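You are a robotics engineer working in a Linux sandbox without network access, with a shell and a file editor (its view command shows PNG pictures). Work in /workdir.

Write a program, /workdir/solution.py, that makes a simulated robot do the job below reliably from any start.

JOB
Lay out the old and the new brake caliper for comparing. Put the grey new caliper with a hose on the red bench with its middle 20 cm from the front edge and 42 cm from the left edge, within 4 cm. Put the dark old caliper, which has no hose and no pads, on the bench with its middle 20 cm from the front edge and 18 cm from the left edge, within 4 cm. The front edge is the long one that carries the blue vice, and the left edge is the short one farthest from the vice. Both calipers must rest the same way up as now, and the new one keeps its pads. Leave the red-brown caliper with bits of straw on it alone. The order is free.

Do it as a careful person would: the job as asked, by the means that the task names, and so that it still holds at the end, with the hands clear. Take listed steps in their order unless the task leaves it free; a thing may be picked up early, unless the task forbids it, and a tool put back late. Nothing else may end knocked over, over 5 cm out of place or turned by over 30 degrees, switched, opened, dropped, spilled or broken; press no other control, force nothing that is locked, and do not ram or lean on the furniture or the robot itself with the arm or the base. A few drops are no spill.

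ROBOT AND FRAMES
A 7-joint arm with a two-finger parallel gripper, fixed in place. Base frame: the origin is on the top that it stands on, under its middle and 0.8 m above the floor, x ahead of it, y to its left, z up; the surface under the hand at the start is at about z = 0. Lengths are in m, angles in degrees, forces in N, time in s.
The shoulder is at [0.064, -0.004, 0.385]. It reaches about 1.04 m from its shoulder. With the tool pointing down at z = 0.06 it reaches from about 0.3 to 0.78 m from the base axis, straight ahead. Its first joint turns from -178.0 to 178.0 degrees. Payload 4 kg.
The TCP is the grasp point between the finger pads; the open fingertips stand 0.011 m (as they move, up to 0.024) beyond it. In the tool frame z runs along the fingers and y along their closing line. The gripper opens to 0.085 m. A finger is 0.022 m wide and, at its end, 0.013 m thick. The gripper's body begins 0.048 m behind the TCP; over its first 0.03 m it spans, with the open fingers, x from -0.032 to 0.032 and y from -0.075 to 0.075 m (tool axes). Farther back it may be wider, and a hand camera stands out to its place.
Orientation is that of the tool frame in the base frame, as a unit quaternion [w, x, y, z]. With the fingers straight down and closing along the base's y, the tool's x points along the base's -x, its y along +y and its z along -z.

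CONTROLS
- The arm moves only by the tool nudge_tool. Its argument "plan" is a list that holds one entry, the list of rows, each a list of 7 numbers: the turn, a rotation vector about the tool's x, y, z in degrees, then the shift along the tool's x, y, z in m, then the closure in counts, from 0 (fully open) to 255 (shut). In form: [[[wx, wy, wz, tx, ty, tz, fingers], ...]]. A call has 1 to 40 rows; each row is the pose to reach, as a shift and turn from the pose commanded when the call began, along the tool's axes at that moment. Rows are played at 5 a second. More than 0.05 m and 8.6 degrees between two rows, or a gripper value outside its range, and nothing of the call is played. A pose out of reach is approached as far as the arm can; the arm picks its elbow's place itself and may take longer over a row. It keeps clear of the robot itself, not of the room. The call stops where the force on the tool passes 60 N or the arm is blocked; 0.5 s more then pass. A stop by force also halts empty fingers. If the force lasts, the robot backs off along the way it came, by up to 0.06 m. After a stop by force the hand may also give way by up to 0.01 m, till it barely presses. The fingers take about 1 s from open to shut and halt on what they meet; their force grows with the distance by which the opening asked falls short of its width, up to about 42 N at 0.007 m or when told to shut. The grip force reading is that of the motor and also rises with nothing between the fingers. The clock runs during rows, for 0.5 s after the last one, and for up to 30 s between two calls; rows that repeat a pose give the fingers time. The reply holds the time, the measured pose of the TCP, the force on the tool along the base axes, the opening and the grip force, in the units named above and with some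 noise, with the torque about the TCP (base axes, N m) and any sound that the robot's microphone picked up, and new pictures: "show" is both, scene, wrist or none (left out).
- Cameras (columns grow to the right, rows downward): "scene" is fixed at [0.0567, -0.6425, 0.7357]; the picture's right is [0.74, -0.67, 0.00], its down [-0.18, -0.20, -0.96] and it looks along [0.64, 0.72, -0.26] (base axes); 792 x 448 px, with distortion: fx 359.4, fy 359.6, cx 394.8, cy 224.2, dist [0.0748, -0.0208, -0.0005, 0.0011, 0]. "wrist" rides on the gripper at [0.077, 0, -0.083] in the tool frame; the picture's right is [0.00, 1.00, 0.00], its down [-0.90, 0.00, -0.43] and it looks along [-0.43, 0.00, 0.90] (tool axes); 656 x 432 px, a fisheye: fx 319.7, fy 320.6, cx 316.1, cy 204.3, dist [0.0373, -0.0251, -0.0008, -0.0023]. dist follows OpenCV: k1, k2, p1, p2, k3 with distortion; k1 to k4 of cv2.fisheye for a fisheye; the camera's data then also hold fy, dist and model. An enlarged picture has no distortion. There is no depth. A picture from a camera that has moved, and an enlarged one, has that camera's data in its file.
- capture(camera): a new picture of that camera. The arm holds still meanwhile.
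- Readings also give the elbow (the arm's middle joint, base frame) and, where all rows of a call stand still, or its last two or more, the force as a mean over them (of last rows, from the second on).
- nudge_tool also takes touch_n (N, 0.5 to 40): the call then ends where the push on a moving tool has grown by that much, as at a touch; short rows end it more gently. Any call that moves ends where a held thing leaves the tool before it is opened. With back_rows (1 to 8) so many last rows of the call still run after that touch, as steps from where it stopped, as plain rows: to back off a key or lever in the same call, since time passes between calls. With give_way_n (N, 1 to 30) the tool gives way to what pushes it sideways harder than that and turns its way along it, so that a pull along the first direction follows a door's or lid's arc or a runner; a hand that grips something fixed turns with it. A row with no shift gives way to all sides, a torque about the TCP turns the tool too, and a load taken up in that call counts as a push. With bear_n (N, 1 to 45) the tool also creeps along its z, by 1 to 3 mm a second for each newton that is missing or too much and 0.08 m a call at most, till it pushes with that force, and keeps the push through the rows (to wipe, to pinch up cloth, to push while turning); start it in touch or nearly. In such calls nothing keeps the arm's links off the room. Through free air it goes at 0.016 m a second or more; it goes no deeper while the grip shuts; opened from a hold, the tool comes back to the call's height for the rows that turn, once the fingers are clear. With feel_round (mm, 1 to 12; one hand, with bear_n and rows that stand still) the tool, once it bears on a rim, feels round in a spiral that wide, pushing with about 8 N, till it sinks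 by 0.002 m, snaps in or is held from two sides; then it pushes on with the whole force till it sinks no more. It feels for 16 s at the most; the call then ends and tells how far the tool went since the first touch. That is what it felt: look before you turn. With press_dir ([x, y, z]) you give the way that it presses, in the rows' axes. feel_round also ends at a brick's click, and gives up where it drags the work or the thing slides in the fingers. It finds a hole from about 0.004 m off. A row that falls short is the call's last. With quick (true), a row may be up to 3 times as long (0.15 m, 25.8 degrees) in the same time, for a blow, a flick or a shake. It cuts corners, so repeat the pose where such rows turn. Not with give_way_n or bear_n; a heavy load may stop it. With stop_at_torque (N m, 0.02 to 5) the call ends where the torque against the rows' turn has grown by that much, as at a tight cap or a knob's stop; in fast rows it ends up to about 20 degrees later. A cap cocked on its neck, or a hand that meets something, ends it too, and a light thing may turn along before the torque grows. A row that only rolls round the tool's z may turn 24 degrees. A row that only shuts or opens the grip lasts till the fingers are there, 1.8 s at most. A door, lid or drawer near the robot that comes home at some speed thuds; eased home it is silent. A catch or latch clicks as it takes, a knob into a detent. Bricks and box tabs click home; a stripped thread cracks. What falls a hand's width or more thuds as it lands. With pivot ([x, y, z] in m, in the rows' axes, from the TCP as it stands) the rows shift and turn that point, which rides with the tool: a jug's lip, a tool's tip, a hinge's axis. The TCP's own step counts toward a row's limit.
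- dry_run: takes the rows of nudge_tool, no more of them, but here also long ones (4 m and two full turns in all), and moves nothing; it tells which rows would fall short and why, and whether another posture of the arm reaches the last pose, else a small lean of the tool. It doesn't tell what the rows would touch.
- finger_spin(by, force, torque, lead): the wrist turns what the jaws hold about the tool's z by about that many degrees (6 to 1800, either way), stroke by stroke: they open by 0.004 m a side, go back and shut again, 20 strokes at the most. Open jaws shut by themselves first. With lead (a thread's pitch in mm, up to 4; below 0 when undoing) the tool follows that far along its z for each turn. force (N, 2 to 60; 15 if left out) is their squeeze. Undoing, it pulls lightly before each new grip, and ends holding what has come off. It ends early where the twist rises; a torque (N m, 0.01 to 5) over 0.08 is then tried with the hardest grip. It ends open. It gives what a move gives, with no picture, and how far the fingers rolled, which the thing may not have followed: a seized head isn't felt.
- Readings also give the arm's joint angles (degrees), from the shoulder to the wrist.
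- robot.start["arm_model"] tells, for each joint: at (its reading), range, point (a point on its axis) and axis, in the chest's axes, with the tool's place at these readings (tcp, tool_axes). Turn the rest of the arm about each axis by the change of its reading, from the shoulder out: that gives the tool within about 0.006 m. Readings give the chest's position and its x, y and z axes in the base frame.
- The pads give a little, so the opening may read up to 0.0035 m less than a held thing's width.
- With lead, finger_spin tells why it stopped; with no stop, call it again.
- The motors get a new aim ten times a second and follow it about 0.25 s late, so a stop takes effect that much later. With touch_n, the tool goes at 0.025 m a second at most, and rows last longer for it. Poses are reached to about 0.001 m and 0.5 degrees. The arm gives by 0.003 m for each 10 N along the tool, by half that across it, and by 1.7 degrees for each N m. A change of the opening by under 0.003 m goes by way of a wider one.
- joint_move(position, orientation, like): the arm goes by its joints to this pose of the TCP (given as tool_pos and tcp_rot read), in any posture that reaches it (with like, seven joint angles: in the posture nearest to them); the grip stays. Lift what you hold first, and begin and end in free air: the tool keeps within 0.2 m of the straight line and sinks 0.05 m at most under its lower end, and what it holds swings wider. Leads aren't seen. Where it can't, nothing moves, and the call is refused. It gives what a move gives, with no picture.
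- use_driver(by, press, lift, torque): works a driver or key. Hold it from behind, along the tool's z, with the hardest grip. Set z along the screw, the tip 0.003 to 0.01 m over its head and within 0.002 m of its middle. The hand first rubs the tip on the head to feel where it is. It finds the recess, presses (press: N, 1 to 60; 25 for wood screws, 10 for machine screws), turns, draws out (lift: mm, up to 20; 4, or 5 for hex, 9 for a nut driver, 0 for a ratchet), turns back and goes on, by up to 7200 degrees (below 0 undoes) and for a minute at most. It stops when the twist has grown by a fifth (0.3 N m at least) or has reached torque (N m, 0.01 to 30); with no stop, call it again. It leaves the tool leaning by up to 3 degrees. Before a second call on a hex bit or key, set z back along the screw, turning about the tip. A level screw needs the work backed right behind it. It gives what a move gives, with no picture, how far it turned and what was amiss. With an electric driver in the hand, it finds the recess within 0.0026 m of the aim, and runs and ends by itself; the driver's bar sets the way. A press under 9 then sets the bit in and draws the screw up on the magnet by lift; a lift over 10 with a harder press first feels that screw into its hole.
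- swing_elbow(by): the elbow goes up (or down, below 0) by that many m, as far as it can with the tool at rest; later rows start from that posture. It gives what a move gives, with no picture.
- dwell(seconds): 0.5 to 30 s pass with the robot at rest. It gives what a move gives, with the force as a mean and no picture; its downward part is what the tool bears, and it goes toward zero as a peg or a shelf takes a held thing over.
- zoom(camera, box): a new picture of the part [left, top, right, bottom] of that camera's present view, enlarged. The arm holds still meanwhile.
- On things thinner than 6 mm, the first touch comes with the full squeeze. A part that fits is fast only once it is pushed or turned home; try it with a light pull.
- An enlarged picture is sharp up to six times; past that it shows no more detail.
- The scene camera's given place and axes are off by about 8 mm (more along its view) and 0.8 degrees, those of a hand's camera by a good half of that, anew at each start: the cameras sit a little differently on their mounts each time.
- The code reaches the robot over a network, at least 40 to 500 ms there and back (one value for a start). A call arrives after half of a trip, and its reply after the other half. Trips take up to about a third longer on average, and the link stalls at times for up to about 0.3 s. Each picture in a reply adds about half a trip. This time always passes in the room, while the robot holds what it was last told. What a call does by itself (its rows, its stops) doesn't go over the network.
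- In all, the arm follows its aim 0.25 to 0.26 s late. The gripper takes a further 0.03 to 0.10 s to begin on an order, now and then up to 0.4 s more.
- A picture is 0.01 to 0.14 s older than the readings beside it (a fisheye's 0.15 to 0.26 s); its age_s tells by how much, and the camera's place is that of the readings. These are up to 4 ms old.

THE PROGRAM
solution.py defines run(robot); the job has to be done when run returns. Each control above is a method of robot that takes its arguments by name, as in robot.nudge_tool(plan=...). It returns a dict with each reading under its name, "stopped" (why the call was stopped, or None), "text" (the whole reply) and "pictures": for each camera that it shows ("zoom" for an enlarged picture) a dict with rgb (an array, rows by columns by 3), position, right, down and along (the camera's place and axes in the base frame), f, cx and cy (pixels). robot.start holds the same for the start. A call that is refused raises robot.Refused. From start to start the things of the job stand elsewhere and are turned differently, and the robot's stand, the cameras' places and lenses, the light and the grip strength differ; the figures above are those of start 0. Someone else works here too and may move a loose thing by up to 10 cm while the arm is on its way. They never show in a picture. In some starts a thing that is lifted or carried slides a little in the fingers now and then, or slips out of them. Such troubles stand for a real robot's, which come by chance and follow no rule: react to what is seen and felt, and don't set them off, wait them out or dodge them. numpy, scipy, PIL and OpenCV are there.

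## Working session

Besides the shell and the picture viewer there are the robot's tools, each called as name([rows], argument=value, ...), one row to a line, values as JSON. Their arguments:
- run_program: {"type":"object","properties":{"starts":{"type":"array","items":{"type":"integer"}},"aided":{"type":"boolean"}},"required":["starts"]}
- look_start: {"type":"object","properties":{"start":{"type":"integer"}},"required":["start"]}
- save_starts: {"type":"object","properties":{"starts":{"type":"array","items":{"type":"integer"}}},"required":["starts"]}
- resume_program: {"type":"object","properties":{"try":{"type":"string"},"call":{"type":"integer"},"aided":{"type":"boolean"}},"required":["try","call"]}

Start 0 reads:
time: 0.0
tool_pos: [0.3251, 0.3659, 0.2516]
tcp_rot: [0.0, 0.0, 1.0, 0.0]
ft_force: [-0.3, -0.2, 0.9]
ft_torque: [-0.04, -0.02, -0.02]
width: 0.0853
gripper_force: 0.1
joint angles: [47.3, 29.4, -9.6, 98.5, 5.9, 52.5, 120.7]
elbow: [0.2032, 0.1465, 0.7495]
chest position: [0.0002, 0.0, 0.3848]
chest axes: [[1.0, 0.0002, 0.0], [-0.0002, 1.0, 0.0], [0.0, 0.0, 1.0]]
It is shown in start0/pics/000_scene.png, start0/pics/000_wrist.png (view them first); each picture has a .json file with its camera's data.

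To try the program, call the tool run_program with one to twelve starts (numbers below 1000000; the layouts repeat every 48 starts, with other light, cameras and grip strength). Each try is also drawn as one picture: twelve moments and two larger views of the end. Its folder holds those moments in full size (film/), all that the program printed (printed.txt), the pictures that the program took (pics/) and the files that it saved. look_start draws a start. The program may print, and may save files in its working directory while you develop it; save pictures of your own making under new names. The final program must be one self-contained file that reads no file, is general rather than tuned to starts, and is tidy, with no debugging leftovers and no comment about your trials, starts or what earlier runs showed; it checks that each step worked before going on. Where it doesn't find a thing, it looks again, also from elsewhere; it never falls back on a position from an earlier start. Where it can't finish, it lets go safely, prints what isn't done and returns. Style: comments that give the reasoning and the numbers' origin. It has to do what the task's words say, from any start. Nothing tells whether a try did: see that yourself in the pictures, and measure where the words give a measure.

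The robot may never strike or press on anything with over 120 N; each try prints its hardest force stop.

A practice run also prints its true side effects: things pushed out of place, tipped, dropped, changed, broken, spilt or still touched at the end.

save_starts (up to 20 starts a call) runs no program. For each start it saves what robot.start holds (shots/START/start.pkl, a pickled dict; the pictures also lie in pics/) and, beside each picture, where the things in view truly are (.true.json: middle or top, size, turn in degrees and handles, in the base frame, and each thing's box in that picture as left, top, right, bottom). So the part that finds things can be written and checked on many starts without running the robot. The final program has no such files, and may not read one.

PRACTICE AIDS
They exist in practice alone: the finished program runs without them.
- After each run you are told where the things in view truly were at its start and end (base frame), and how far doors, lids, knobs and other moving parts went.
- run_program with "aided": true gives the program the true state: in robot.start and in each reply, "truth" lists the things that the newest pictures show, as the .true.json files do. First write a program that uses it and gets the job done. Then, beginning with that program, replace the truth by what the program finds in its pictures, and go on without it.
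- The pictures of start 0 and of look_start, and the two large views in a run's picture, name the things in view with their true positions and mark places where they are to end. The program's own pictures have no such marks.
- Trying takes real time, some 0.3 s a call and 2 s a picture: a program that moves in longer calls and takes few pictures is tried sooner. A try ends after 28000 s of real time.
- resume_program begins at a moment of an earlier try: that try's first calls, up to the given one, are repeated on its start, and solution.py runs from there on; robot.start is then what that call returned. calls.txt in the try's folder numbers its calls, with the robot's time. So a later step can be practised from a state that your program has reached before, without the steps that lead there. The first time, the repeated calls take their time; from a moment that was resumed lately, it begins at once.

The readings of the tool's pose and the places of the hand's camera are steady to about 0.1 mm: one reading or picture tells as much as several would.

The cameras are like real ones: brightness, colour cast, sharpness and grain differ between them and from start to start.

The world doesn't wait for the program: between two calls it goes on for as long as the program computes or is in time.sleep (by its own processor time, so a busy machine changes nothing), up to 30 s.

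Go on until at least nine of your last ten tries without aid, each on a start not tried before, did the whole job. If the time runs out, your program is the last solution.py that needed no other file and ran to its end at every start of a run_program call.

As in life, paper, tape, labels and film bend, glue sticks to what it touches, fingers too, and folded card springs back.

```bash
cd /workdir; ls -laR . | head -50; cat start0/pics/*.json; nproc; python3 -c "import cv2,scipy,numpy;print(cv2.__version__,scipy.__version__,numpy.__version__)"; pip list 2>/dev/null
```

```text
.:
total 16
drwxr-xr-x  4 agent agent 4096 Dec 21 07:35 .
drwxr-xr-x 22 root  root  4096 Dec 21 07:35 ..
drwxr-xr-x  2 agent agent 4096 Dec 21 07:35 pics
drwxr-xr-x  3 agent agent 4096 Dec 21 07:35 start0

./pics:
total 8
drwxr-xr-x 2 agent agent 4096 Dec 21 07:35 .
drwxr-xr-x 4 agent agent 4096 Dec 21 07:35 ..

./start0:
total 12
drwxr-xr-x 3 agent agent 4096 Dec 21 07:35 .
drwxr-xr-x 4 agent agent 4096 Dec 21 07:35 ..
drwxr-xr-x 2 agent agent 4096 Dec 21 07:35 pics

./start0/pics:
total 784
drwxr-xr-x 2 agent agent   4096 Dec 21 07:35 .
drwxr-xr-x 3 agent agent   4096 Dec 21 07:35 ..
-rw-r--r-- 1 agent agent    278 Jan  1  1970 000_scene.json
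-rw-r--r-- 1 agent agent 418192 Jan  1  1970 000_scene.png
-rw-r--r-- 1 agent agent    271 Jan  1  1970 000_wrist.json
-rw-r--r-- 1 agent agent 360753 Jan  1  1970 000_wrist.png
{"position": [0.0567, -0.6425, 0.7357], "right": [0.7447, -0.6674, 0.0], "down": [-0.1759, -0.1963, -0.9646], "along": [0.6438, 0.7184, -0.2636], "f": 359.4, "cx": 394.8, "cy": 224.2, "fy": 359.6, "dist": [0.0748, -0.0208, -0.0005, 0.0011, 0], "model": "radial", "age_s": 0.102}{"position": [0.2484, 0.3661, 0.335], "right": [-0.0001, 1.0, 0.0006], "down": [0.903, -0.0002, 0.4297], "along": [0.4297, 0.0005, -0.903], "f": 319.7, "cx": 316.1, "cy": 204.3, "fy": 320.6, "dist": [0.0373, -0.0251, -0.0008, -0.0023], "model": "fisheye", "age_s": 0.176}2
4.12.0 1.16.1 2.3.5
```

View /workdir/start0/pics/000_scene.png

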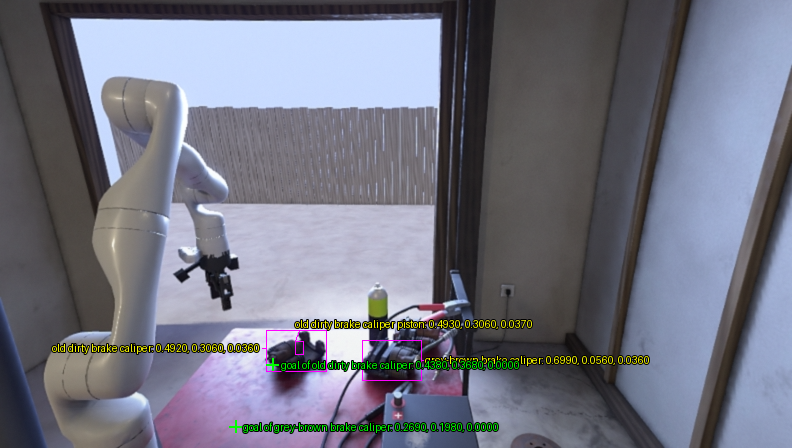

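View /workdir/start0/pics/000_wrist.png

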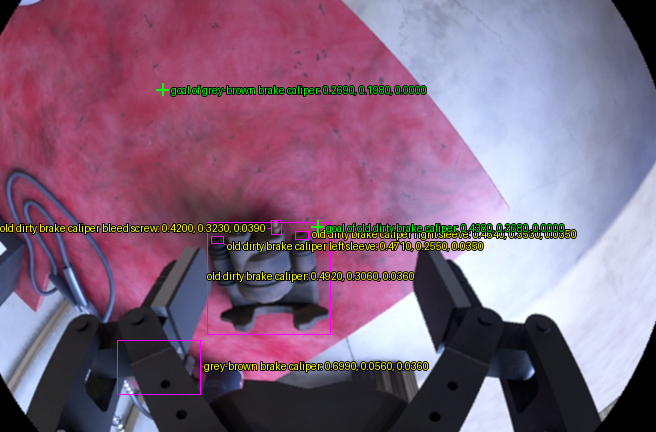

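save_starts(starts=[0,1,2,3,4,5,6,7,8,9,10,11,12,13,14,15,16,17,18,19])

```text
shots/0: start.pkl, pics/000_scene.true.json, pics/000_wrist.true.json
shots/1: start.pkl, pics/000_scene.true.json, pics/000_wrist.true.json
shots/2: start.pkl, pics/000_scene.true.json, pics/000_wrist.true.json
shots/3: start.pkl, pics/000_scene.true.json, pics/000_wrist.true.json
shots/4: start.pkl, pics/000_scene.true.json, pics/000_wrist.true.json
shots/5: start.pkl, pics/000_scene.true.json, pics/000_wrist.true.json
shots/6: start.pkl, pics/000_scene.true.json, pics/000_wrist.true.json
shots/7: start.pkl, pics/000_scene.true.json, pics/000_wrist.true.json
shots/8: start.pkl, pics/000_scene.true.json, pics/000_wrist.true.json
shots/9: start.pkl, pics/000_scene.true.json, pics/000_wrist.true.json
shots/10: start.pkl, pics/000_scene.true.json, pics/000_wrist.true.json
shots/11: start.pkl, pics/000_scene.true.json, pics/000_wrist.true.json
shots/12: start.pkl, pics/000_scene.true.json, pics/000_wrist.true.json
shots/13: start.pkl, pics/000_scene.true.json, pics/000_wrist.true.json
shots/14: start.pkl, pics/000_scene.true.json, pics/000_wrist.true.json
shots/15: start.pkl, pics/000_scene.true.json, pics/000_wrist.true.json
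shots/16: start.pkl, pics/000_scene.true.json, pics/000_wrist.true.json
shots/17: start.pkl, pics/000_scene.true.json, pics/000_wrist.true.json
shots/18: start.pkl, pics/000_scene.true.json, pics/000_wrist.true.json
shots/19: start.pkl, pics/000_scene.true.json, pics/000_wrist.true.json
```

look_start(start=1)

```text
time: 0.0
tool_pos: [-0.1969, 0.4153, 0.3262]
tcp_rot: [0.0, 0.0, 1.0, 0.0]
ft_force: [0.7, -0.5, -0.1]
ft_torque: [-0.03, 0.01, 0.01]
width: 0.0852
gripper_force: 0.1
joint angles: [98.1, 33.7, -39.4, 83.4, 21.9, 70.7, 40.1]
elbow: [0.0335, 0.2267, 0.7361]
chest position: [-0.0001, -0.0001, 0.3849]
chest axes: [[1.0, -0.0002, 0.0], [0.0002, 1.0, 0.0], [0.0, 0.0, 1.0]]
pictures: runs/002_start1/pics/000_scene.png, runs/002_start1/pics/000_wrist.png
```

```bash
cd /workdir; ls -R shots/0 runs; cat shots/0/pics/*.true.json; python3 -c "
import pickle
d=pickle.load(open('shots/0/start.pkl','rb'))
for k,v in d.items():
    if k=='pictures':
        for c,p in v.items(): print(c,{a:(b if a!='rgb' else b.shape) for a,b in p.items()})
    else: print(k,v)
"; which gcc g++ cc; free -g
```

```text
runs:
002_start1

runs/002_start1:
pics

runs/002_start1/pics:
000_scene.json
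000_scene.png
000_wrist.json
000_wrist.png

shots/0:
pics
start.pkl

shots/0/pics:
000_scene.json
000_scene.png
000_scene.true.json
000_wrist.json
000_wrist.png
000_wrist.true.json
{"time_s": 0.0, "things": [{"name": "grey-brown brake caliper", "centre": [0.699, 0.056, 0.036], "size": [0.151, 0.166, 0.073], "yaw": -155.0, "tilt": 0, "foot_top_z": [0.0, 0.073], "box": [362, 340, 421, 380]}, {"name": "old dirty brake caliper", "centre": [0.492, 0.306, 0.036], "size": [0.151, 0.166, 0.073], "yaw": 94.0, "tilt": 0, "foot_top_z": [0.0, 0.073], "box": [266, 330, 326, 371]}, {"name": "old dirty brake caliper bleed screw", "centre": [0.42, 0.323, 0.039], "handles": [[0.418, 0.323, 0.039]], "moves": "turns", "axis": [-1.0, -0.07, 0.0], "pivot": [0.422, 0.323, 0.039], "now": 0.0, "shut_open": [0.0, 90.0]}, {"name": "old dirty brake caliper right sleeve", "centre": [0.464, 0.353, 0.035], "moves": "slides", "axis": [-1.0, -0.07, 0.0], "now": 0.0, "shut_open": [0.0, 0.058]}, {"name": "old dirty brake caliper piston", "centre": [0.493, 0.306, 0.037], "moves": "slides", "axis": [1.0, 0.07, 0.0], "now": 0.0084, "shut_open": [0.0, 0.016], "box": [295, 341, 303, 354]}, {"name": "old dirty brake caliper left sleeve", "centre": [0.471, 0.255, 0.035], "moves": "slides", "axis": [-1.0, -0.07, 0.0], "now": 0.0, "shut_open": [0.0, 0.058]}]}{"time_s": 0.0, "things": [{"name": "grey-brown brake caliper", "centre": [0.699, 0.056, 0.036], "size": [0.151, 0.166, 0.073], "yaw": -155.0, "tilt": 0, "foot_top_z": [0.0, 0.073], "box": [117, 340, 200, 394]}, {"name": "old dirty brake caliper", "centre": [0.492, 0.306, 0.036], "size": [0.151, 0.166, 0.073], "yaw": 94.0, "tilt": 0, "foot_top_z": [0.0, 0.073], "box": [207, 222, 330, 334]}, {"name": "old dirty brake caliper bleed screw", "centre": [0.42, 0.323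, 0.039], "handles": [[0.418, 0.323, 0.039]], "moves": "turns", "axis": [-1.0, -0.07, 0.0], "pivot": [0.422, 0.323, 0.039], "now": 0.0, "shut_open": [0.0, 90.0], "box": [271, 220, 281, 234]}, {"name": "old dirty brake caliper right sleeve", "centre": [0.464, 0.353, 0.035], "moves": "slides", "axis": [-1.0, -0.07, 0.0], "now": 0.0, "shut_open": [0.0, 0.058], "box": [295, 231, 308, 239]}, {"name": "old dirty brake caliper piston", "centre": [0.493, 0.306, 0.037], "moves": "slides", "axis": [1.0, 0.07, 0.0], "now": 0.0084, "shut_open": [0.0, 0.016]}, {"name": "old dirty brake caliper left sleeve", "centre": [0.471, 0.255, 0.035], "moves": "slides", "axis": [-1.0, -0.07, 0.0], "now": 0.0, "shut_open": [0.0, 0.058], "box": [211, 236, 223, 243]}]}stopped None
text time: 0.0
tool_pos: [0.3251, 0.3659, 0.2516]
tcp_rot: [0.0, 0.0, 1.0, 0.0]
ft_force: [-0.3, -0.2, 0.9]
ft_torque: [-0.04, -0.02, -0.02]
width: 0.0853
gripper_force: 0.1
joint angles: [47.3, 29.4, -9.6, 98.5, 5.9, 52.5, 120.7]
elbow: [0.2032, 0.1465, 0.7495]
chest position: [0.0002, 0.0, 0.3848]
chest axes: [[1.0, 0.0002, 0.0], [-0.0002, 1.0, 0.0], [0.0, 0.0, 1.0]]
time 0.0
tool_pos [0.3251, 0.3659, 0.2516]
tcp_rot [0.0, 0.0, 1.0, 0.0]
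ft_force [-0.3, -0.2, 0.9]
ft_torque [-0.04, -0.02, -0.02]
width 0.0853
gripper_force 0.1
joint angles [47.3, 29.4, -9.6, 98.5, 5.9, 52.5, 120.7]
elbow [0.2032, 0.1465, 0.7495]
chest position [0.0002, 0.0, 0.3848]
chest axes [[1.0, 0.0002, 0.0], [-0.0002, 1.0, 0.0], [0.0, 0.0, 1.0]]
scene {'position': array([ 0.0567, -0.6425,  0.7357]), 'right': array([ 0.7447, -0.6674,  0.    ]), 'down': array([-0.1759, -0.1963, -0.9646]), 'along': array([ 0.6438,  0.7184, -0.2636]), 'f': 359.4, 'cx': 394.8, 'cy': 224.2, 'fy': 359.6, 'dist': array([ 0.0748, -0.0208, -0.0005,  0.0011,  0.    ]), 'model': 'radial', 'age_s': 0.102, 'rgb': (448, 792, 3)}
wrist {'position': array([0.2484, 0.3661, 0.335 ]), 'right': array([-1.e-04,  1.e+00,  6.e-04]), 'down': array([ 9.030e-01, -2.000e-04,  4.297e-01]), 'along': array([ 4.297e-01,  5.000e-04, -9.030e-01]), 'f': 319.7, 'cx': 316.1, 'cy': 204.3, 'fy': 320.6, 'dist': array([ 0.0373, -0.0251, -0.0008, -0.0023]), 'model': 'fisheye', 'age_s': 0.176, 'rgb': (432, 656, 3)}
arm_model {'at': [47.3, 29.42, -9.61, 98.54, 5.94, 52.53, 120.7], 'range': [[-175.0, 175.0], [-126.0, 126.0], [-175.0, 175.0], [2.0, 145.0], [-175.0, 175.0], [-117.0, 117.0], [-175.0, 175.0]], 'point': [[0.06, 0.0, -0.1283], [0.064, -0.0036, 0.0], [0.1387, 0.068, 0.1833], [0.2035, 0.1475, 0.3671], [0.2827, 0.2934, 0.2408], [0.3255, 0.3658, 0.1764], [0.3254, 0.3659, 0.0089]], 'axis': [[0.0, 0.0, 1.0], [-0.735, 0.6781, 0.0], [-0.3331, -0.361, -0.871], [-0.8233, 0.5617, 0.082], [-0.4051, -0.6826, 0.6082], [-0.86, 0.5103, 0.0], [-0.0001, -0.0001, 1.0]], 'slides': [False, False, False, False, False, False, False], 'tcp': [0.3254, 0.3659, -0.1331], 'tool_axes': [[-1.0, -0.0002, -0.0001], [-0.0002, 1.0, 0.0001], [0.0001, 0.0001, -1.0]]}
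               total        used        free      shared  buff/cache   available
Mem:               3           0           3           0           0           3
Swap:              0           0           0which: no gcc in (/usr/local/sbin:/usr/local/bin:/usr/sbin:/usr/bin:/sbin:/bin)
which: no g++ in (/usr/local/sbin:/usr/local/bin:/usr/sbin:/usr/bin:/sbin:/bin)
which: no cc in (/usr/local/sbin:/usr/local/bin:/usr/sbin:/usr/bin:/sbin:/bin)
```

View /workdir/runs/002_start1/pics/000_scene.png

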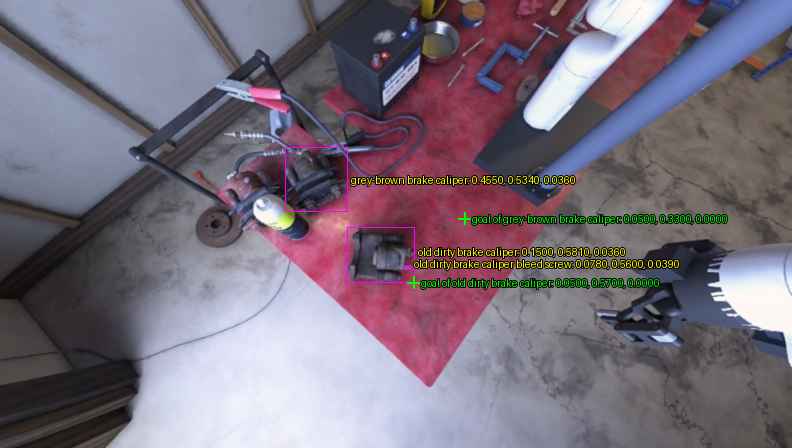

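View /workdir/runs/002_start1/pics/000_wrist.png

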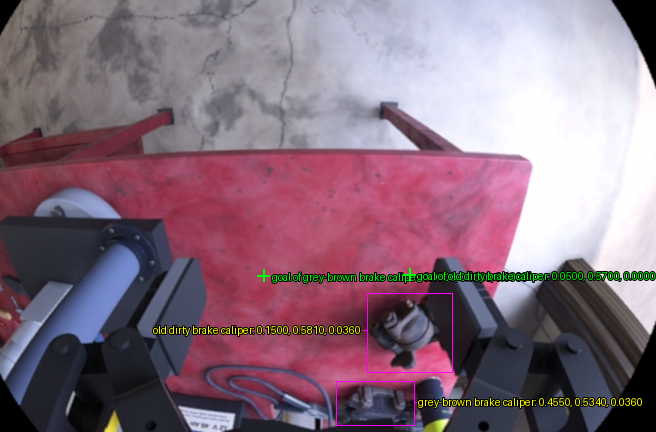

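save_starts(starts=[20,21,22,23,24,25,26,27,28,29,30,31,32,33,34,35,36,37,38,39])

```text
shots/20: start.pkl, pics/000_scene.true.json, pics/000_wrist.true.json
shots/21: start.pkl, pics/000_scene.true.json, pics/000_wrist.true.json
shots/22: start.pkl, pics/000_scene.true.json, pics/000_wrist.true.json
shots/23: start.pkl, pics/000_scene.true.json, pics/000_wrist.true.json
shots/24: start.pkl, pics/000_scene.true.json, pics/000_wrist.true.json
shots/25: start.pkl, pics/000_scene.true.json, pics/000_wrist.true.json
shots/26: start.pkl, pics/000_scene.true.json, pics/000_wrist.true.json
shots/27: start.pkl, pics/000_scene.true.json, pics/000_wrist.true.json
shots/28: start.pkl, pics/000_scene.true.json, pics/000_wrist.true.json
shots/29: start.pkl, pics/000_scene.true.json, pics/000_wrist.true.json
shots/30: start.pkl, pics/000_scene.true.json, pics/000_wrist.true.json
shots/31: start.pkl, pics/000_scene.true.json, pics/000_wrist.true.json
shots/32: start.pkl, pics/000_scene.true.json, pics/000_wrist.true.json
shots/33: start.pkl, pics/000_scene.true.json, pics/000_wrist.true.json
shots/34: start.pkl, pics/000_scene.true.json, pics/000_wrist.true.json
shots/35: start.pkl, pics/000_scene.true.json, pics/000_wrist.true.json
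shots/36: start.pkl, pics/000_scene.true.json, pics/000_wrist.true.json
shots/37: start.pkl, pics/000_scene.true.json, pics/000_wrist.true.json
shots/38: start.pkl, pics/000_scene.true.json, pics/000_wrist.true.json
shots/39: start.pkl, pics/000_scene.true.json, pics/000_wrist.true.json
```

```bash
cd /workdir; mkdir -p dev view; cat > dev/mont.py <<'E'
import sys,cv2,numpy as np
def mont(files,out,cols=2,scale=1.0,labels=None):
    ims=[cv2.imread(f) if isinstance(f,str) else f for f in files]
    ims=[cv2.resize(i,None,fx=scale,fy=scale,interpolation=cv2.INTER_AREA if scale<1 else cv2.INTER_CUBIC) for i in ims]
    h=max(i.shape[0] for i in ims);w=max(i.shape[1] for i in ims)
    rows=(len(ims)+cols-1)//cols
    M=np.zeros((rows*h,cols*w,3),np.uint8)
    for k,i in enumerate(ims):
        r,c=divmod(k,cols);M[r*h:r*h+i.shape[0],c*w:c*w+i.shape[1]]=i
        t=labels[k] if labels else (files[k][-32:] if isinstance(files[k],str) else str(k))
        cv2.putText(M,str(t),(c*w+4,r*h+14),0,0.45,(0,255,255),1,cv2.LINE_AA)
    cv2.imwrite(out,M)
if __name__=='__main__':
    mont(sys.argv[4:],sys.argv[1],int(sys.argv[2]),float(sys.argv[3]))
E
python3 dev/mont.py view/a.png 3 0.8 $(for i in 0 1 2 3 4 5 6 7 8 9 10 11; do echo shots/$i/pics/000_scene.png; done)
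python3 dev/mont.py view/b.png 4 0.7 $(for i in 0 1 2 3 4 5 6 7 8 9 10 11; do echo shots/$i/pics/000_wrist.png; done)
```

```text
(no output)
```

View /workdir/view/a.png

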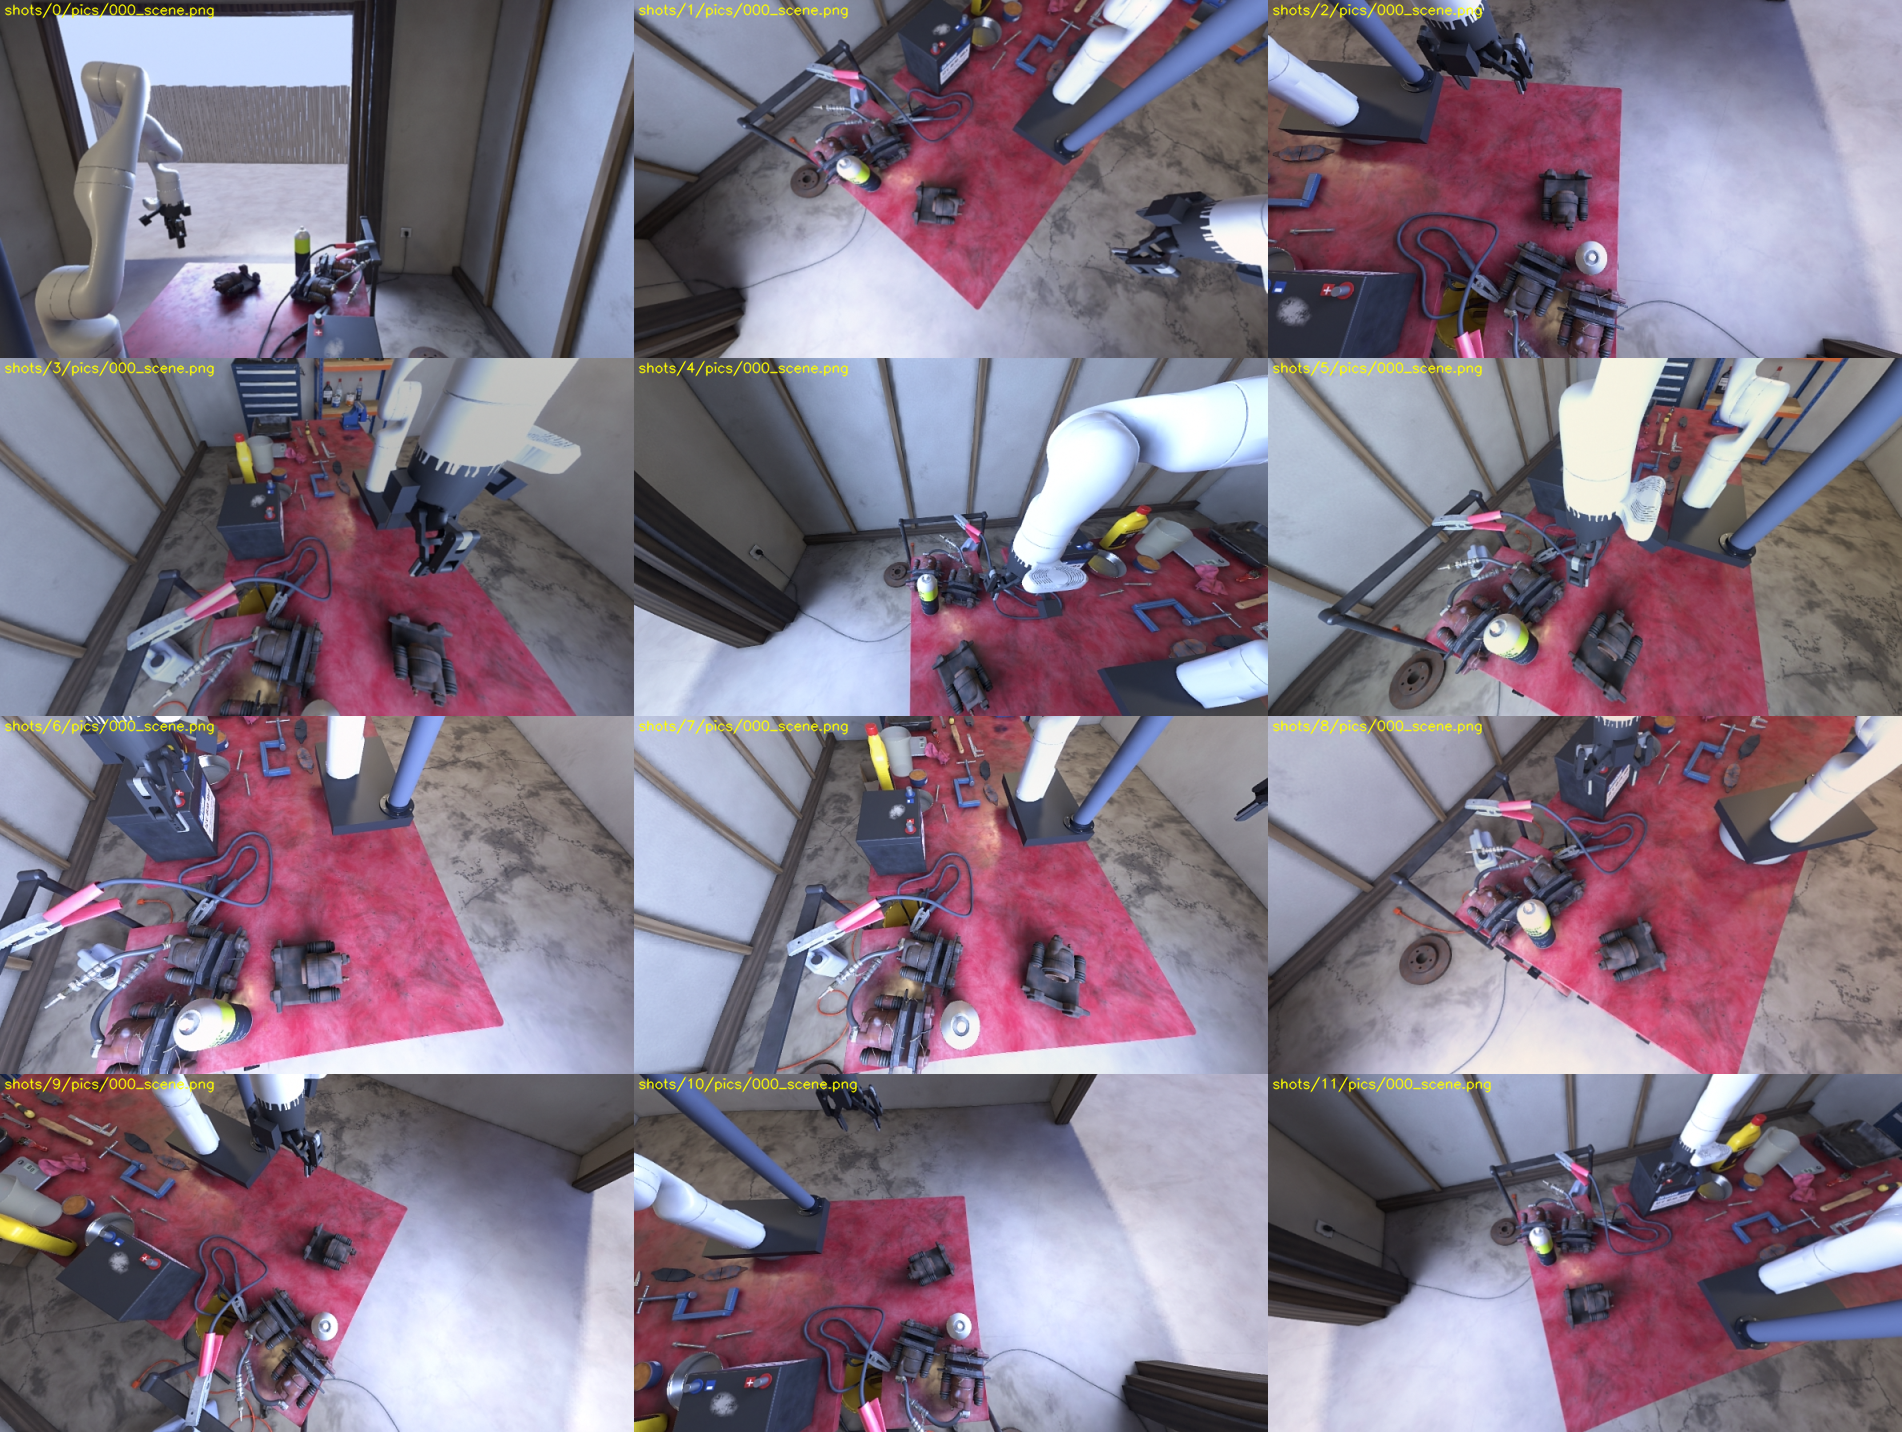

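View /workdir/view/b.png

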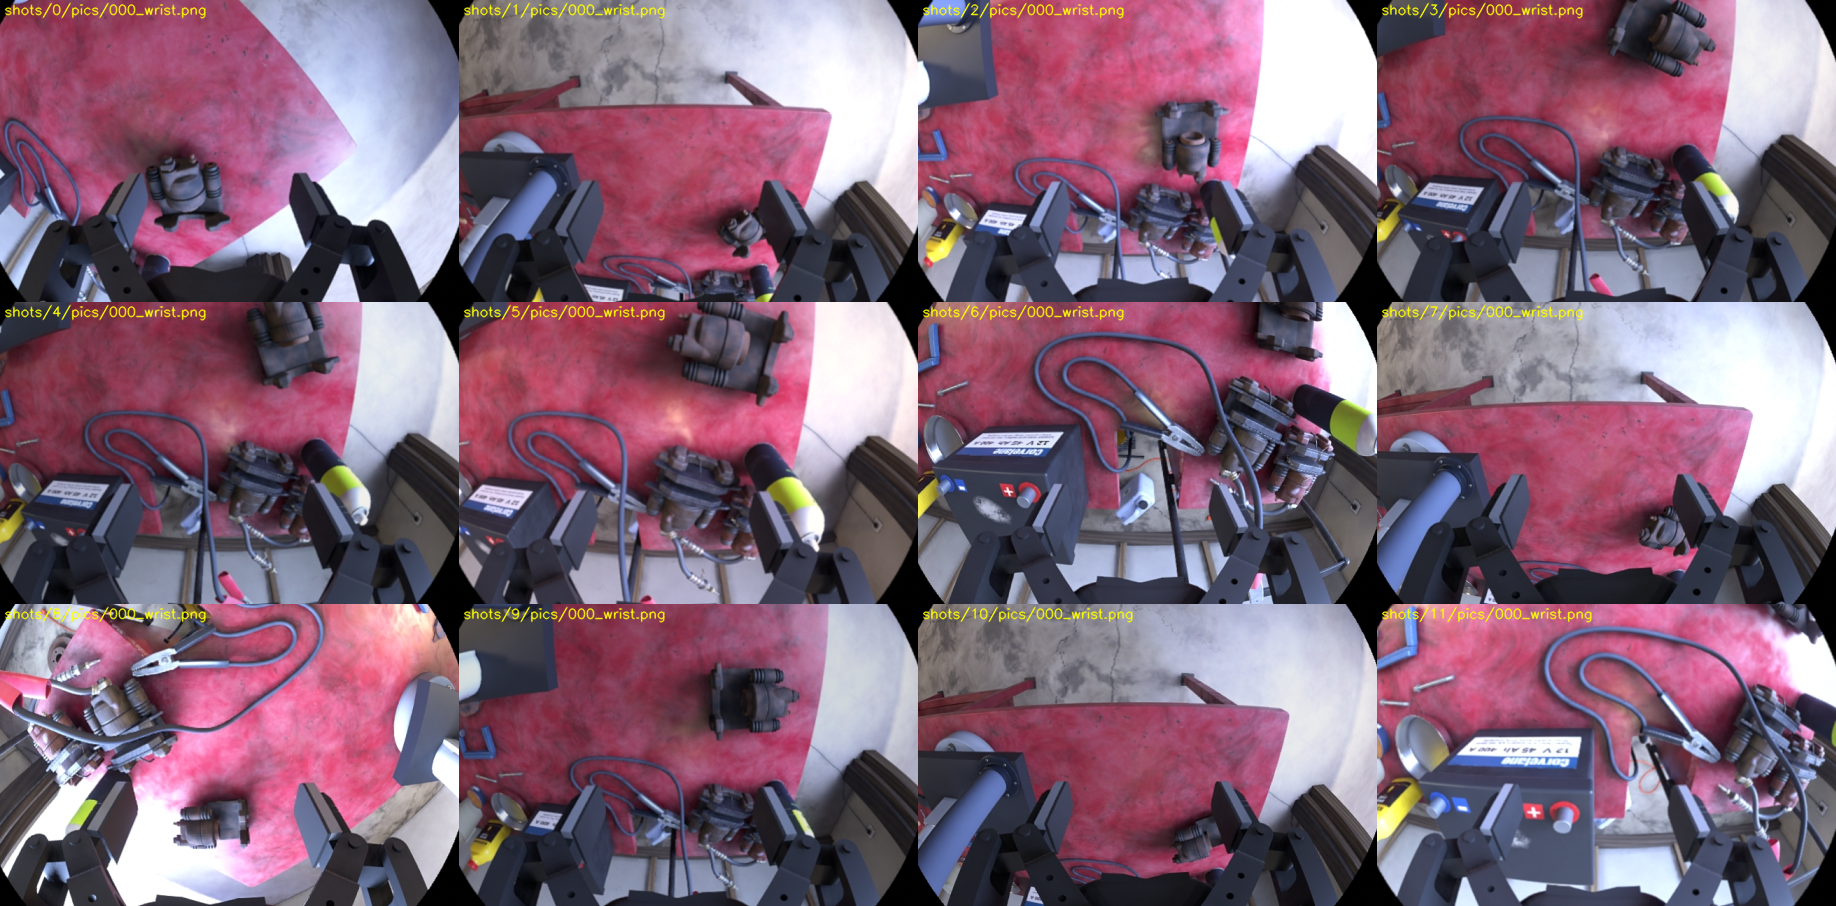

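```bash
cd /workdir; cat > dev/tab.py <<'E'
import json,pickle,numpy as np
names=set()
for i in range(40):
    d=pickle.load(open(f'shots/{i}/start.pkl','rb'))
    T={}
    for c in('scene','wrist'):
        for t in json.load(open(f'shots/{i}/pics/000_{c}.true.json'))['things']:
            T[t['name']]=t;names.add(t['name'])
    n=T.get('grey-brown brake caliper');o=T.get('old dirty brake caliper')
    f=lambda t:(t['centre'],t['yaw']) if t else None
    print(i,d['tool_pos'],d['tcp_rot'],'new',f(n),'old',f(o),'cam',d['pictures']['scene']['position'].round(2),d['pictures']['scene']['rgb'].shape,d['pictures']['wrist']['rgb'].shape,d['pictures']['wrist']['f'],d['chest position'])
print(names)
E
python3 dev/tab.py
python3 dev/mont.py view/a.png 4 0.6 $(for i in $(seq 12 39); do echo shots/$i/pics/000_scene.png; done)
```

```text
0 [0.3251, 0.3659, 0.2516] [0.0, 0.0, 1.0, 0.0] new ([0.699, 0.056, 0.036], -155.0) old ([0.492, 0.306, 0.036], 94.0) cam [ 0.06 -0.64  0.74] (448, 792, 3) (432, 656, 3) 319.7 [0.0002, 0.0, 0.3848]
1 [-0.1969, 0.4153, 0.3262] [0.0, 0.0, 1.0, 0.0] new ([0.455, 0.534, 0.036], -111.0) old ([0.15, 0.581, 0.036], 124.0) cam [0.05 0.65 0.73] (448, 792, 3) (432, 656, 3) 319.7 [-0.0001, -0.0001, 0.3849]
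2 [0.1259, 0.4874, 0.3567] [0.0, 0.0, 1.0, 0.0] new ([0.454, 0.534, 0.036], -110.0) old ([0.243, 0.597, 0.036], -87.0) cam [0.4  0.65 0.73] (448, 792, 3) (432, 656, 3) 319.7 [-0.0002, -0.0, 0.3849]
3 [0.2349, 0.4813, 0.3326] [0.0, 0.0, 1.0, 0.0] new ([0.454, 0.534, 0.036], -110.0) old ([0.136, 0.588, 0.036], -22.0) cam [0.4  0.64 0.57] (448, 792, 3) (432, 656, 3) 319.7 [0.0, 0.0002, 0.3851]
4 [0.2473, 0.4699, 0.3378] [0.0, 0.0, 1.0, 0.001] new ([0.455, 0.534, 0.036], -111.0) old ([0.152, 0.586, 0.036], 111.0) cam [0.06 0.65 0.73] (448, 792, 3) (432, 656, 3) 319.7 [0.0, -0.0001, 0.3848]
5 [0.275, 0.4687, 0.2752] [0.0, 0.0, 1.0, 0.0] new ([0.454, 0.484, 0.036], -110.0) old ([0.194, 0.542, 0.036], 168.0) cam [0.22 0.64 0.57] (448, 792, 3) (432, 656, 3) 319.7 [0.0001, 0.0, 0.3847]
6 [0.3998, 0.295, 0.2784] [0.0, 0.0, 1.0, 0.0] new ([0.454, 0.484, 0.036], -110.0) old ([0.225, 0.551, 0.036], 87.0) cam [0.22 0.65 0.57] (448, 792, 3) (432, 656, 3) 319.7 [0.0001, 0.0, 0.3846]
7 [-0.178, 0.424, 0.292] [0.0, 0.0, 1.0, 0.0] new ([0.455, 0.534, 0.036], -111.0) old ([0.133, 0.596, 0.036], 154.0) cam [0.4  0.64 0.57] (448, 792, 3) (432, 656, 3) 319.7 [-0.0001, 0.0001, 0.3848]
8 [-0.0278, -0.4945, 0.3068] [0.0, 0.0, 1.0, 0.0] new ([0.021, -0.663, 0.036], 115.0) old ([0.265, -0.514, 0.036], -174.0) cam [ 0.4  -0.65  0.73] (448, 792, 3) (432, 656, 3) 319.7 [0.0002, -0.0002, 0.3847]
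9 [0.1398, 0.438, 0.3536] [0.0, 0.0, 1.0, 0.0] new ([0.455, 0.534, 0.036], -111.0) old ([0.158, 0.576, 0.036], 4.0) cam [0.4  0.65 0.73] (448, 792, 3) (432, 656, 3) 319.7 [-0.0, -0.0, 0.3849]
10 [-0.1761, 0.4247, 0.3055] [0.0, 0.0, 1.0, 0.0] new ([0.455, 0.534, 0.036], -111.0) old ([0.178, 0.583, 0.036], -157.0) cam [0.4  0.65 0.73] (448, 792, 3) (432, 656, 3) 319.7 [-0.0001, 0.0001, 0.3849]
11 [0.4008, 0.2426, 0.2514] [0.0, 0.0, 1.0, 0.0] new ([0.455, 0.534, 0.036], -111.0) old ([0.173, 0.577, 0.036], 171.0) cam [0.05 0.65 0.73] (448, 792, 3) (432, 656, 3) 319.7 [-0.0001, 0.0, 0.3847]
12 [0.4797, 0.2309, 0.2891] [0.0, 0.0, 1.0, 0.0] new ([0.663, 0.021, 0.036], -155.0) old ([0.51, 0.267, 0.036], -138.0) cam [ 0.4  -0.64  0.73] (448, 792, 3) (432, 656, 3) 319.7 [-0.0, -0.0002, 0.3846]
13 [-0.1924, 0.4197, 0.3101] [0.0, 0.0, 1.0, 0.0] new ([0.455, 0.534, 0.036], -111.0) old ([0.222, 0.59, 0.036], 118.0) cam [0.22 0.5  0.73] (448, 792, 3) (432, 656, 3) 319.7 [0.0002, 0.0, 0.3848]
14 [-0.047, 0.4573, 0.2506] [0.0, 0.0, 1.0, 0.0] new ([0.455, 0.534, 0.036], -111.0) old ([0.192, 0.59, 0.036], -85.0) cam [0.4  0.65 0.57] (448, 792, 3) (432, 656, 3) 319.7 [-0.0, -0.0, 0.3848]
15 [0.2761, 0.4105, 0.3348] [0.0, 0.0, 1.0, 0.0] new ([0.455, 0.534, 0.036], -111.0) old ([0.184, 0.579, 0.036], 26.0) cam [0.05 0.65 0.73] (448, 792, 3) (432, 656, 3) 319.7 [0.0001, -0.0001, 0.3847]
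16 [0.5076, -0.1563, 0.324] [0.0, 0.0, 1.0, 0.0] new ([0.663, 0.021, 0.036], -155.0) old ([0.512, 0.256, 0.036], -128.0) cam [0.22 0.49 0.57] (448, 792, 3) (432, 656, 3) 319.7 [0.0001, -0.0001, 0.3845]
17 [0.1837, 0.5116, 0.2688] [0.0, 0.0, 1.0, 0.0] new ([0.455, 0.534, 0.036], -111.0) old ([0.146, 0.585, 0.036], 127.0) cam [0.4  0.65 0.57] (448, 792, 3) (432, 656, 3) 319.7 [0.0001, 0.0001, 0.3848]
18 [0.4823, 0.2499, 0.3588] [0.0, 0.0, 1.0, 0.0] new ([0.454, 0.534, 0.036], -110.0) old ([0.134, 0.59, 0.036], 32.0) cam [0.22 0.65 0.73] (448, 792, 3) (432, 656, 3) 319.7 [0.0001, 0.0001, 0.3849]
19 [0.1771, 0.4805, 0.2679] [0.0, 0.0, 1.0, 0.0] new ([0.455, 0.534, 0.036], -111.0) old ([0.18, 0.595, 0.036], 118.0) cam [0.4  0.65 0.57] (448, 792, 3) (432, 656, 3) 319.7 [0.0, 0.0002, 0.3848]
20 [0.385, 0.1751, 0.3352] [0.001, 0.0, 1.0, 0.0] new ([0.455, 0.534, 0.036], -111.0) old ([0.174, 0.58, 0.036], 177.0) cam [0.22 0.64 0.57] (448, 792, 3) (432, 656, 3) 319.7 [0.0001, -0.0001, 0.3847]
21 [0.2452, 0.4805, 0.3198] [0.0, 0.0, 1.0, 0.0] new ([0.454, 0.534, 0.036], -110.0) old ([0.227, 0.575, 0.036], -178.0) cam [0.4  0.65 0.57] (448, 792, 3) (432, 656, 3) 319.7 [0.0, -0.0001, 0.3849]
22 [-0.0106, -0.4596, 0.3567] [0.0, 0.0, 1.0, 0.0] new ([0.021, -0.663, 0.036], 115.0) old ([0.239, -0.482, 0.036], 106.0) cam [ 0.4  -0.65  0.73] (448, 792, 3) (432, 656, 3) 319.7 [-0.0001, 0.0001, 0.3848]
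23 [0.092, 0.5122, 0.2928] [0.0, 0.0, 1.0, 0.0] new ([0.455, 0.534, 0.036], -111.0) old ([0.145, 0.57, 0.036], 30.0) cam [0.4  0.65 0.73] (448, 792, 3) (432, 656, 3) 319.7 [-0.0001, 0.0001, 0.3849]
24 [0.0435, 0.4288, 0.3478] [0.0, 0.0, 1.0, 0.0] new ([0.454, 0.484, 0.036], -111.0) old ([0.177, 0.537, 0.036], 128.0) cam [0.22 0.65 0.73] (448, 792, 3) (432, 656, 3) 319.7 [0.0002, -0.0, 0.3847]
25 [0.2309, 0.4588, 0.2916] [0.0, 0.0, 1.0, 0.001] new ([0.455, 0.534, 0.036], -111.0) old ([0.151, 0.568, 0.036], 73.0) cam [0.4  0.65 0.57] (448, 792, 3) (432, 656, 3) 319.7 [-0.0001, -0.0001, 0.3848]
26 [0.2889, 0.3568, 0.3544] [0.0, 0.0, 1.0, 0.0] new ([0.454, 0.534, 0.036], -110.0) old ([0.191, 0.568, 0.036], -78.0) cam [0.22 0.65 0.73] (448, 792, 3) (432, 656, 3) 319.7 [-0.0, 0.0001, 0.3849]
27 [0.453, 0.3005, 0.2569] [0.0, 0.0, 1.0, 0.0] new ([0.455, 0.534, 0.036], -111.0) old ([0.171, 0.572, 0.036], -45.0) cam [0.4  0.65 0.57] (448, 792, 3) (432, 656, 3) 319.7 [-0.0, 0.0001, 0.3848]
28 [0.1632, 0.4098, 0.2781] [0.0, 0.0, 1.0, 0.001] new ([0.454, 0.484, 0.036], -111.0) old ([0.153, 0.548, 0.036], -7.0) cam [0.22 0.65 0.57] (448, 792, 3) (432, 656, 3) 319.7 [-0.0001, 0.0001, 0.3846]
29 [0.3032, 0.3533, 0.3496] [0.0, 0.0, 1.0, 0.0] new ([0.454, 0.534, 0.036], -110.0) old ([0.226, 0.582, 0.036], 4.0) cam [0.22 0.65 0.73] (448, 792, 3) (432, 656, 3) 319.7 [0.0002, -0.0001, 0.3848]
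30 [0.2316, 0.4731, 0.2979] [0.0, 0.0, 1.0, 0.0] new ([0.455, 0.534, 0.036], -111.0) old ([0.165, 0.561, 0.036], -125.0) cam [0.4  0.65 0.57] (448, 792, 3) (432, 656, 3) 319.7 [-0.0, 0.0001, 0.3846]
31 [-0.1323, 0.4403, 0.3506] [0.0, 0.0, 1.0, 0.0] new ([0.455, 0.534, 0.036], -111.0) old ([0.232, 0.594, 0.036], -167.0) cam [0.22 0.65 0.73] (448, 792, 3) (432, 656, 3) 319.7 [-0.0001, 0.0001, 0.3849]
32 [-0.1197, -0.4208, 0.3021] [0.0, 0.0, 1.0, 0.0] new ([0.056, -0.699, 0.036], 115.0) old ([0.32, -0.502, 0.036], 39.0) cam [ 0.22 -0.65  0.73] (448, 792, 3) (432, 656, 3) 319.7 [0.0, -0.0002, 0.3848]
33 [0.5299, -0.121, 0.3404] [0.0, 0.0, 1.0, 0.0] new ([0.628, 0.056, 0.036], -155.0) old ([0.482, 0.24, 0.036], 51.0) cam [0.05 0.64 0.57] (448, 792, 3) (432, 656, 3) 319.7 [0.0, -0.0001, 0.3847]
34 [0.1281, 0.492, 0.3514] [0.0, 0.0, 1.0, 0.001] new ([0.455, 0.534, 0.036], -111.0) old ([0.156, 0.592, 0.036], 101.0) cam [0.4  0.65 0.57] (448, 792, 3) (432, 656, 3) 319.7 [-0.0002, 0.0001, 0.3848]
35 [0.0882, 0.4513, 0.3151] [0.0, 0.0, 1.0, 0.0] new ([0.455, 0.534, 0.036], -111.0) old ([0.176, 0.585, 0.036], -47.0) cam [0.4  0.64 0.57] (448, 792, 3) (432, 656, 3) 319.7 [0.0001, -0.0001, 0.3848]
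36 [0.3659, 0.4253, 0.2873] [0.0, 0.0, 1.0, 0.0] new ([0.455, 0.534, 0.036], -111.0) old ([0.158, 0.582, 0.036], -113.0) cam [0.22 0.65 0.57] (448, 792, 3) (432, 656, 3) 319.7 [0.0001, 0.0001, 0.3847]
37 [0.3743, 0.2655, 0.2972] [0.0, 0.0, 1.0, 0.0] new ([0.454, 0.484, 0.036], -111.0) old ([0.184, 0.518, 0.036], -75.0) cam [0.22 0.65 0.73] (448, 792, 3) (432, 656, 3) 319.7 [-0.0001, 0.0001, 0.3849]
38 [0.0018, 0.4597, 0.2762] [0.0, 0.0, 1.0, 0.0] new ([0.455, 0.534, 0.036], -111.0) old ([0.145, 0.585, 0.036], -180.0) cam [0.22 0.65 0.57] (448, 792, 3) (432, 656, 3) 319.7 [-0.0002, -0.0002, 0.3849]
39 [0.1122, 0.4458, 0.2877] [0.0, 0.0, 1.0, 0.0] new ([0.454, 0.534, 0.036], -110.0) old ([0.221, 0.585, 0.036], 117.0) cam [0.4  0.65 0.57] (448, 792, 3) (432, 656, 3) 319.7 [0.0, -0.0001, 0.3848]
{'black clamp lead', 'clean new outer brake pad', 'spray button', 'old dirty brake caliper bleed screw', 'old dirty brake caliper right sleeve', 'red workbench top', 'black clamp lever', 'grey-brown brake caliper', 'red clamp lead', 'car battery', 'steel parts dish', 'caliper guide pin', 'red clamp lever', 'black charger clamp', 'red charger clamp', 'old dirty brake caliper piston', 'grey-brown brake caliper right sleeve', 'brake cleaner can', 'grassy new outer brake pad', 'old dirty brake caliper', 'old dirty brake caliper left sleeve', 'clean new inner brake pad', 'brake hose', 'hose fitting'}
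```

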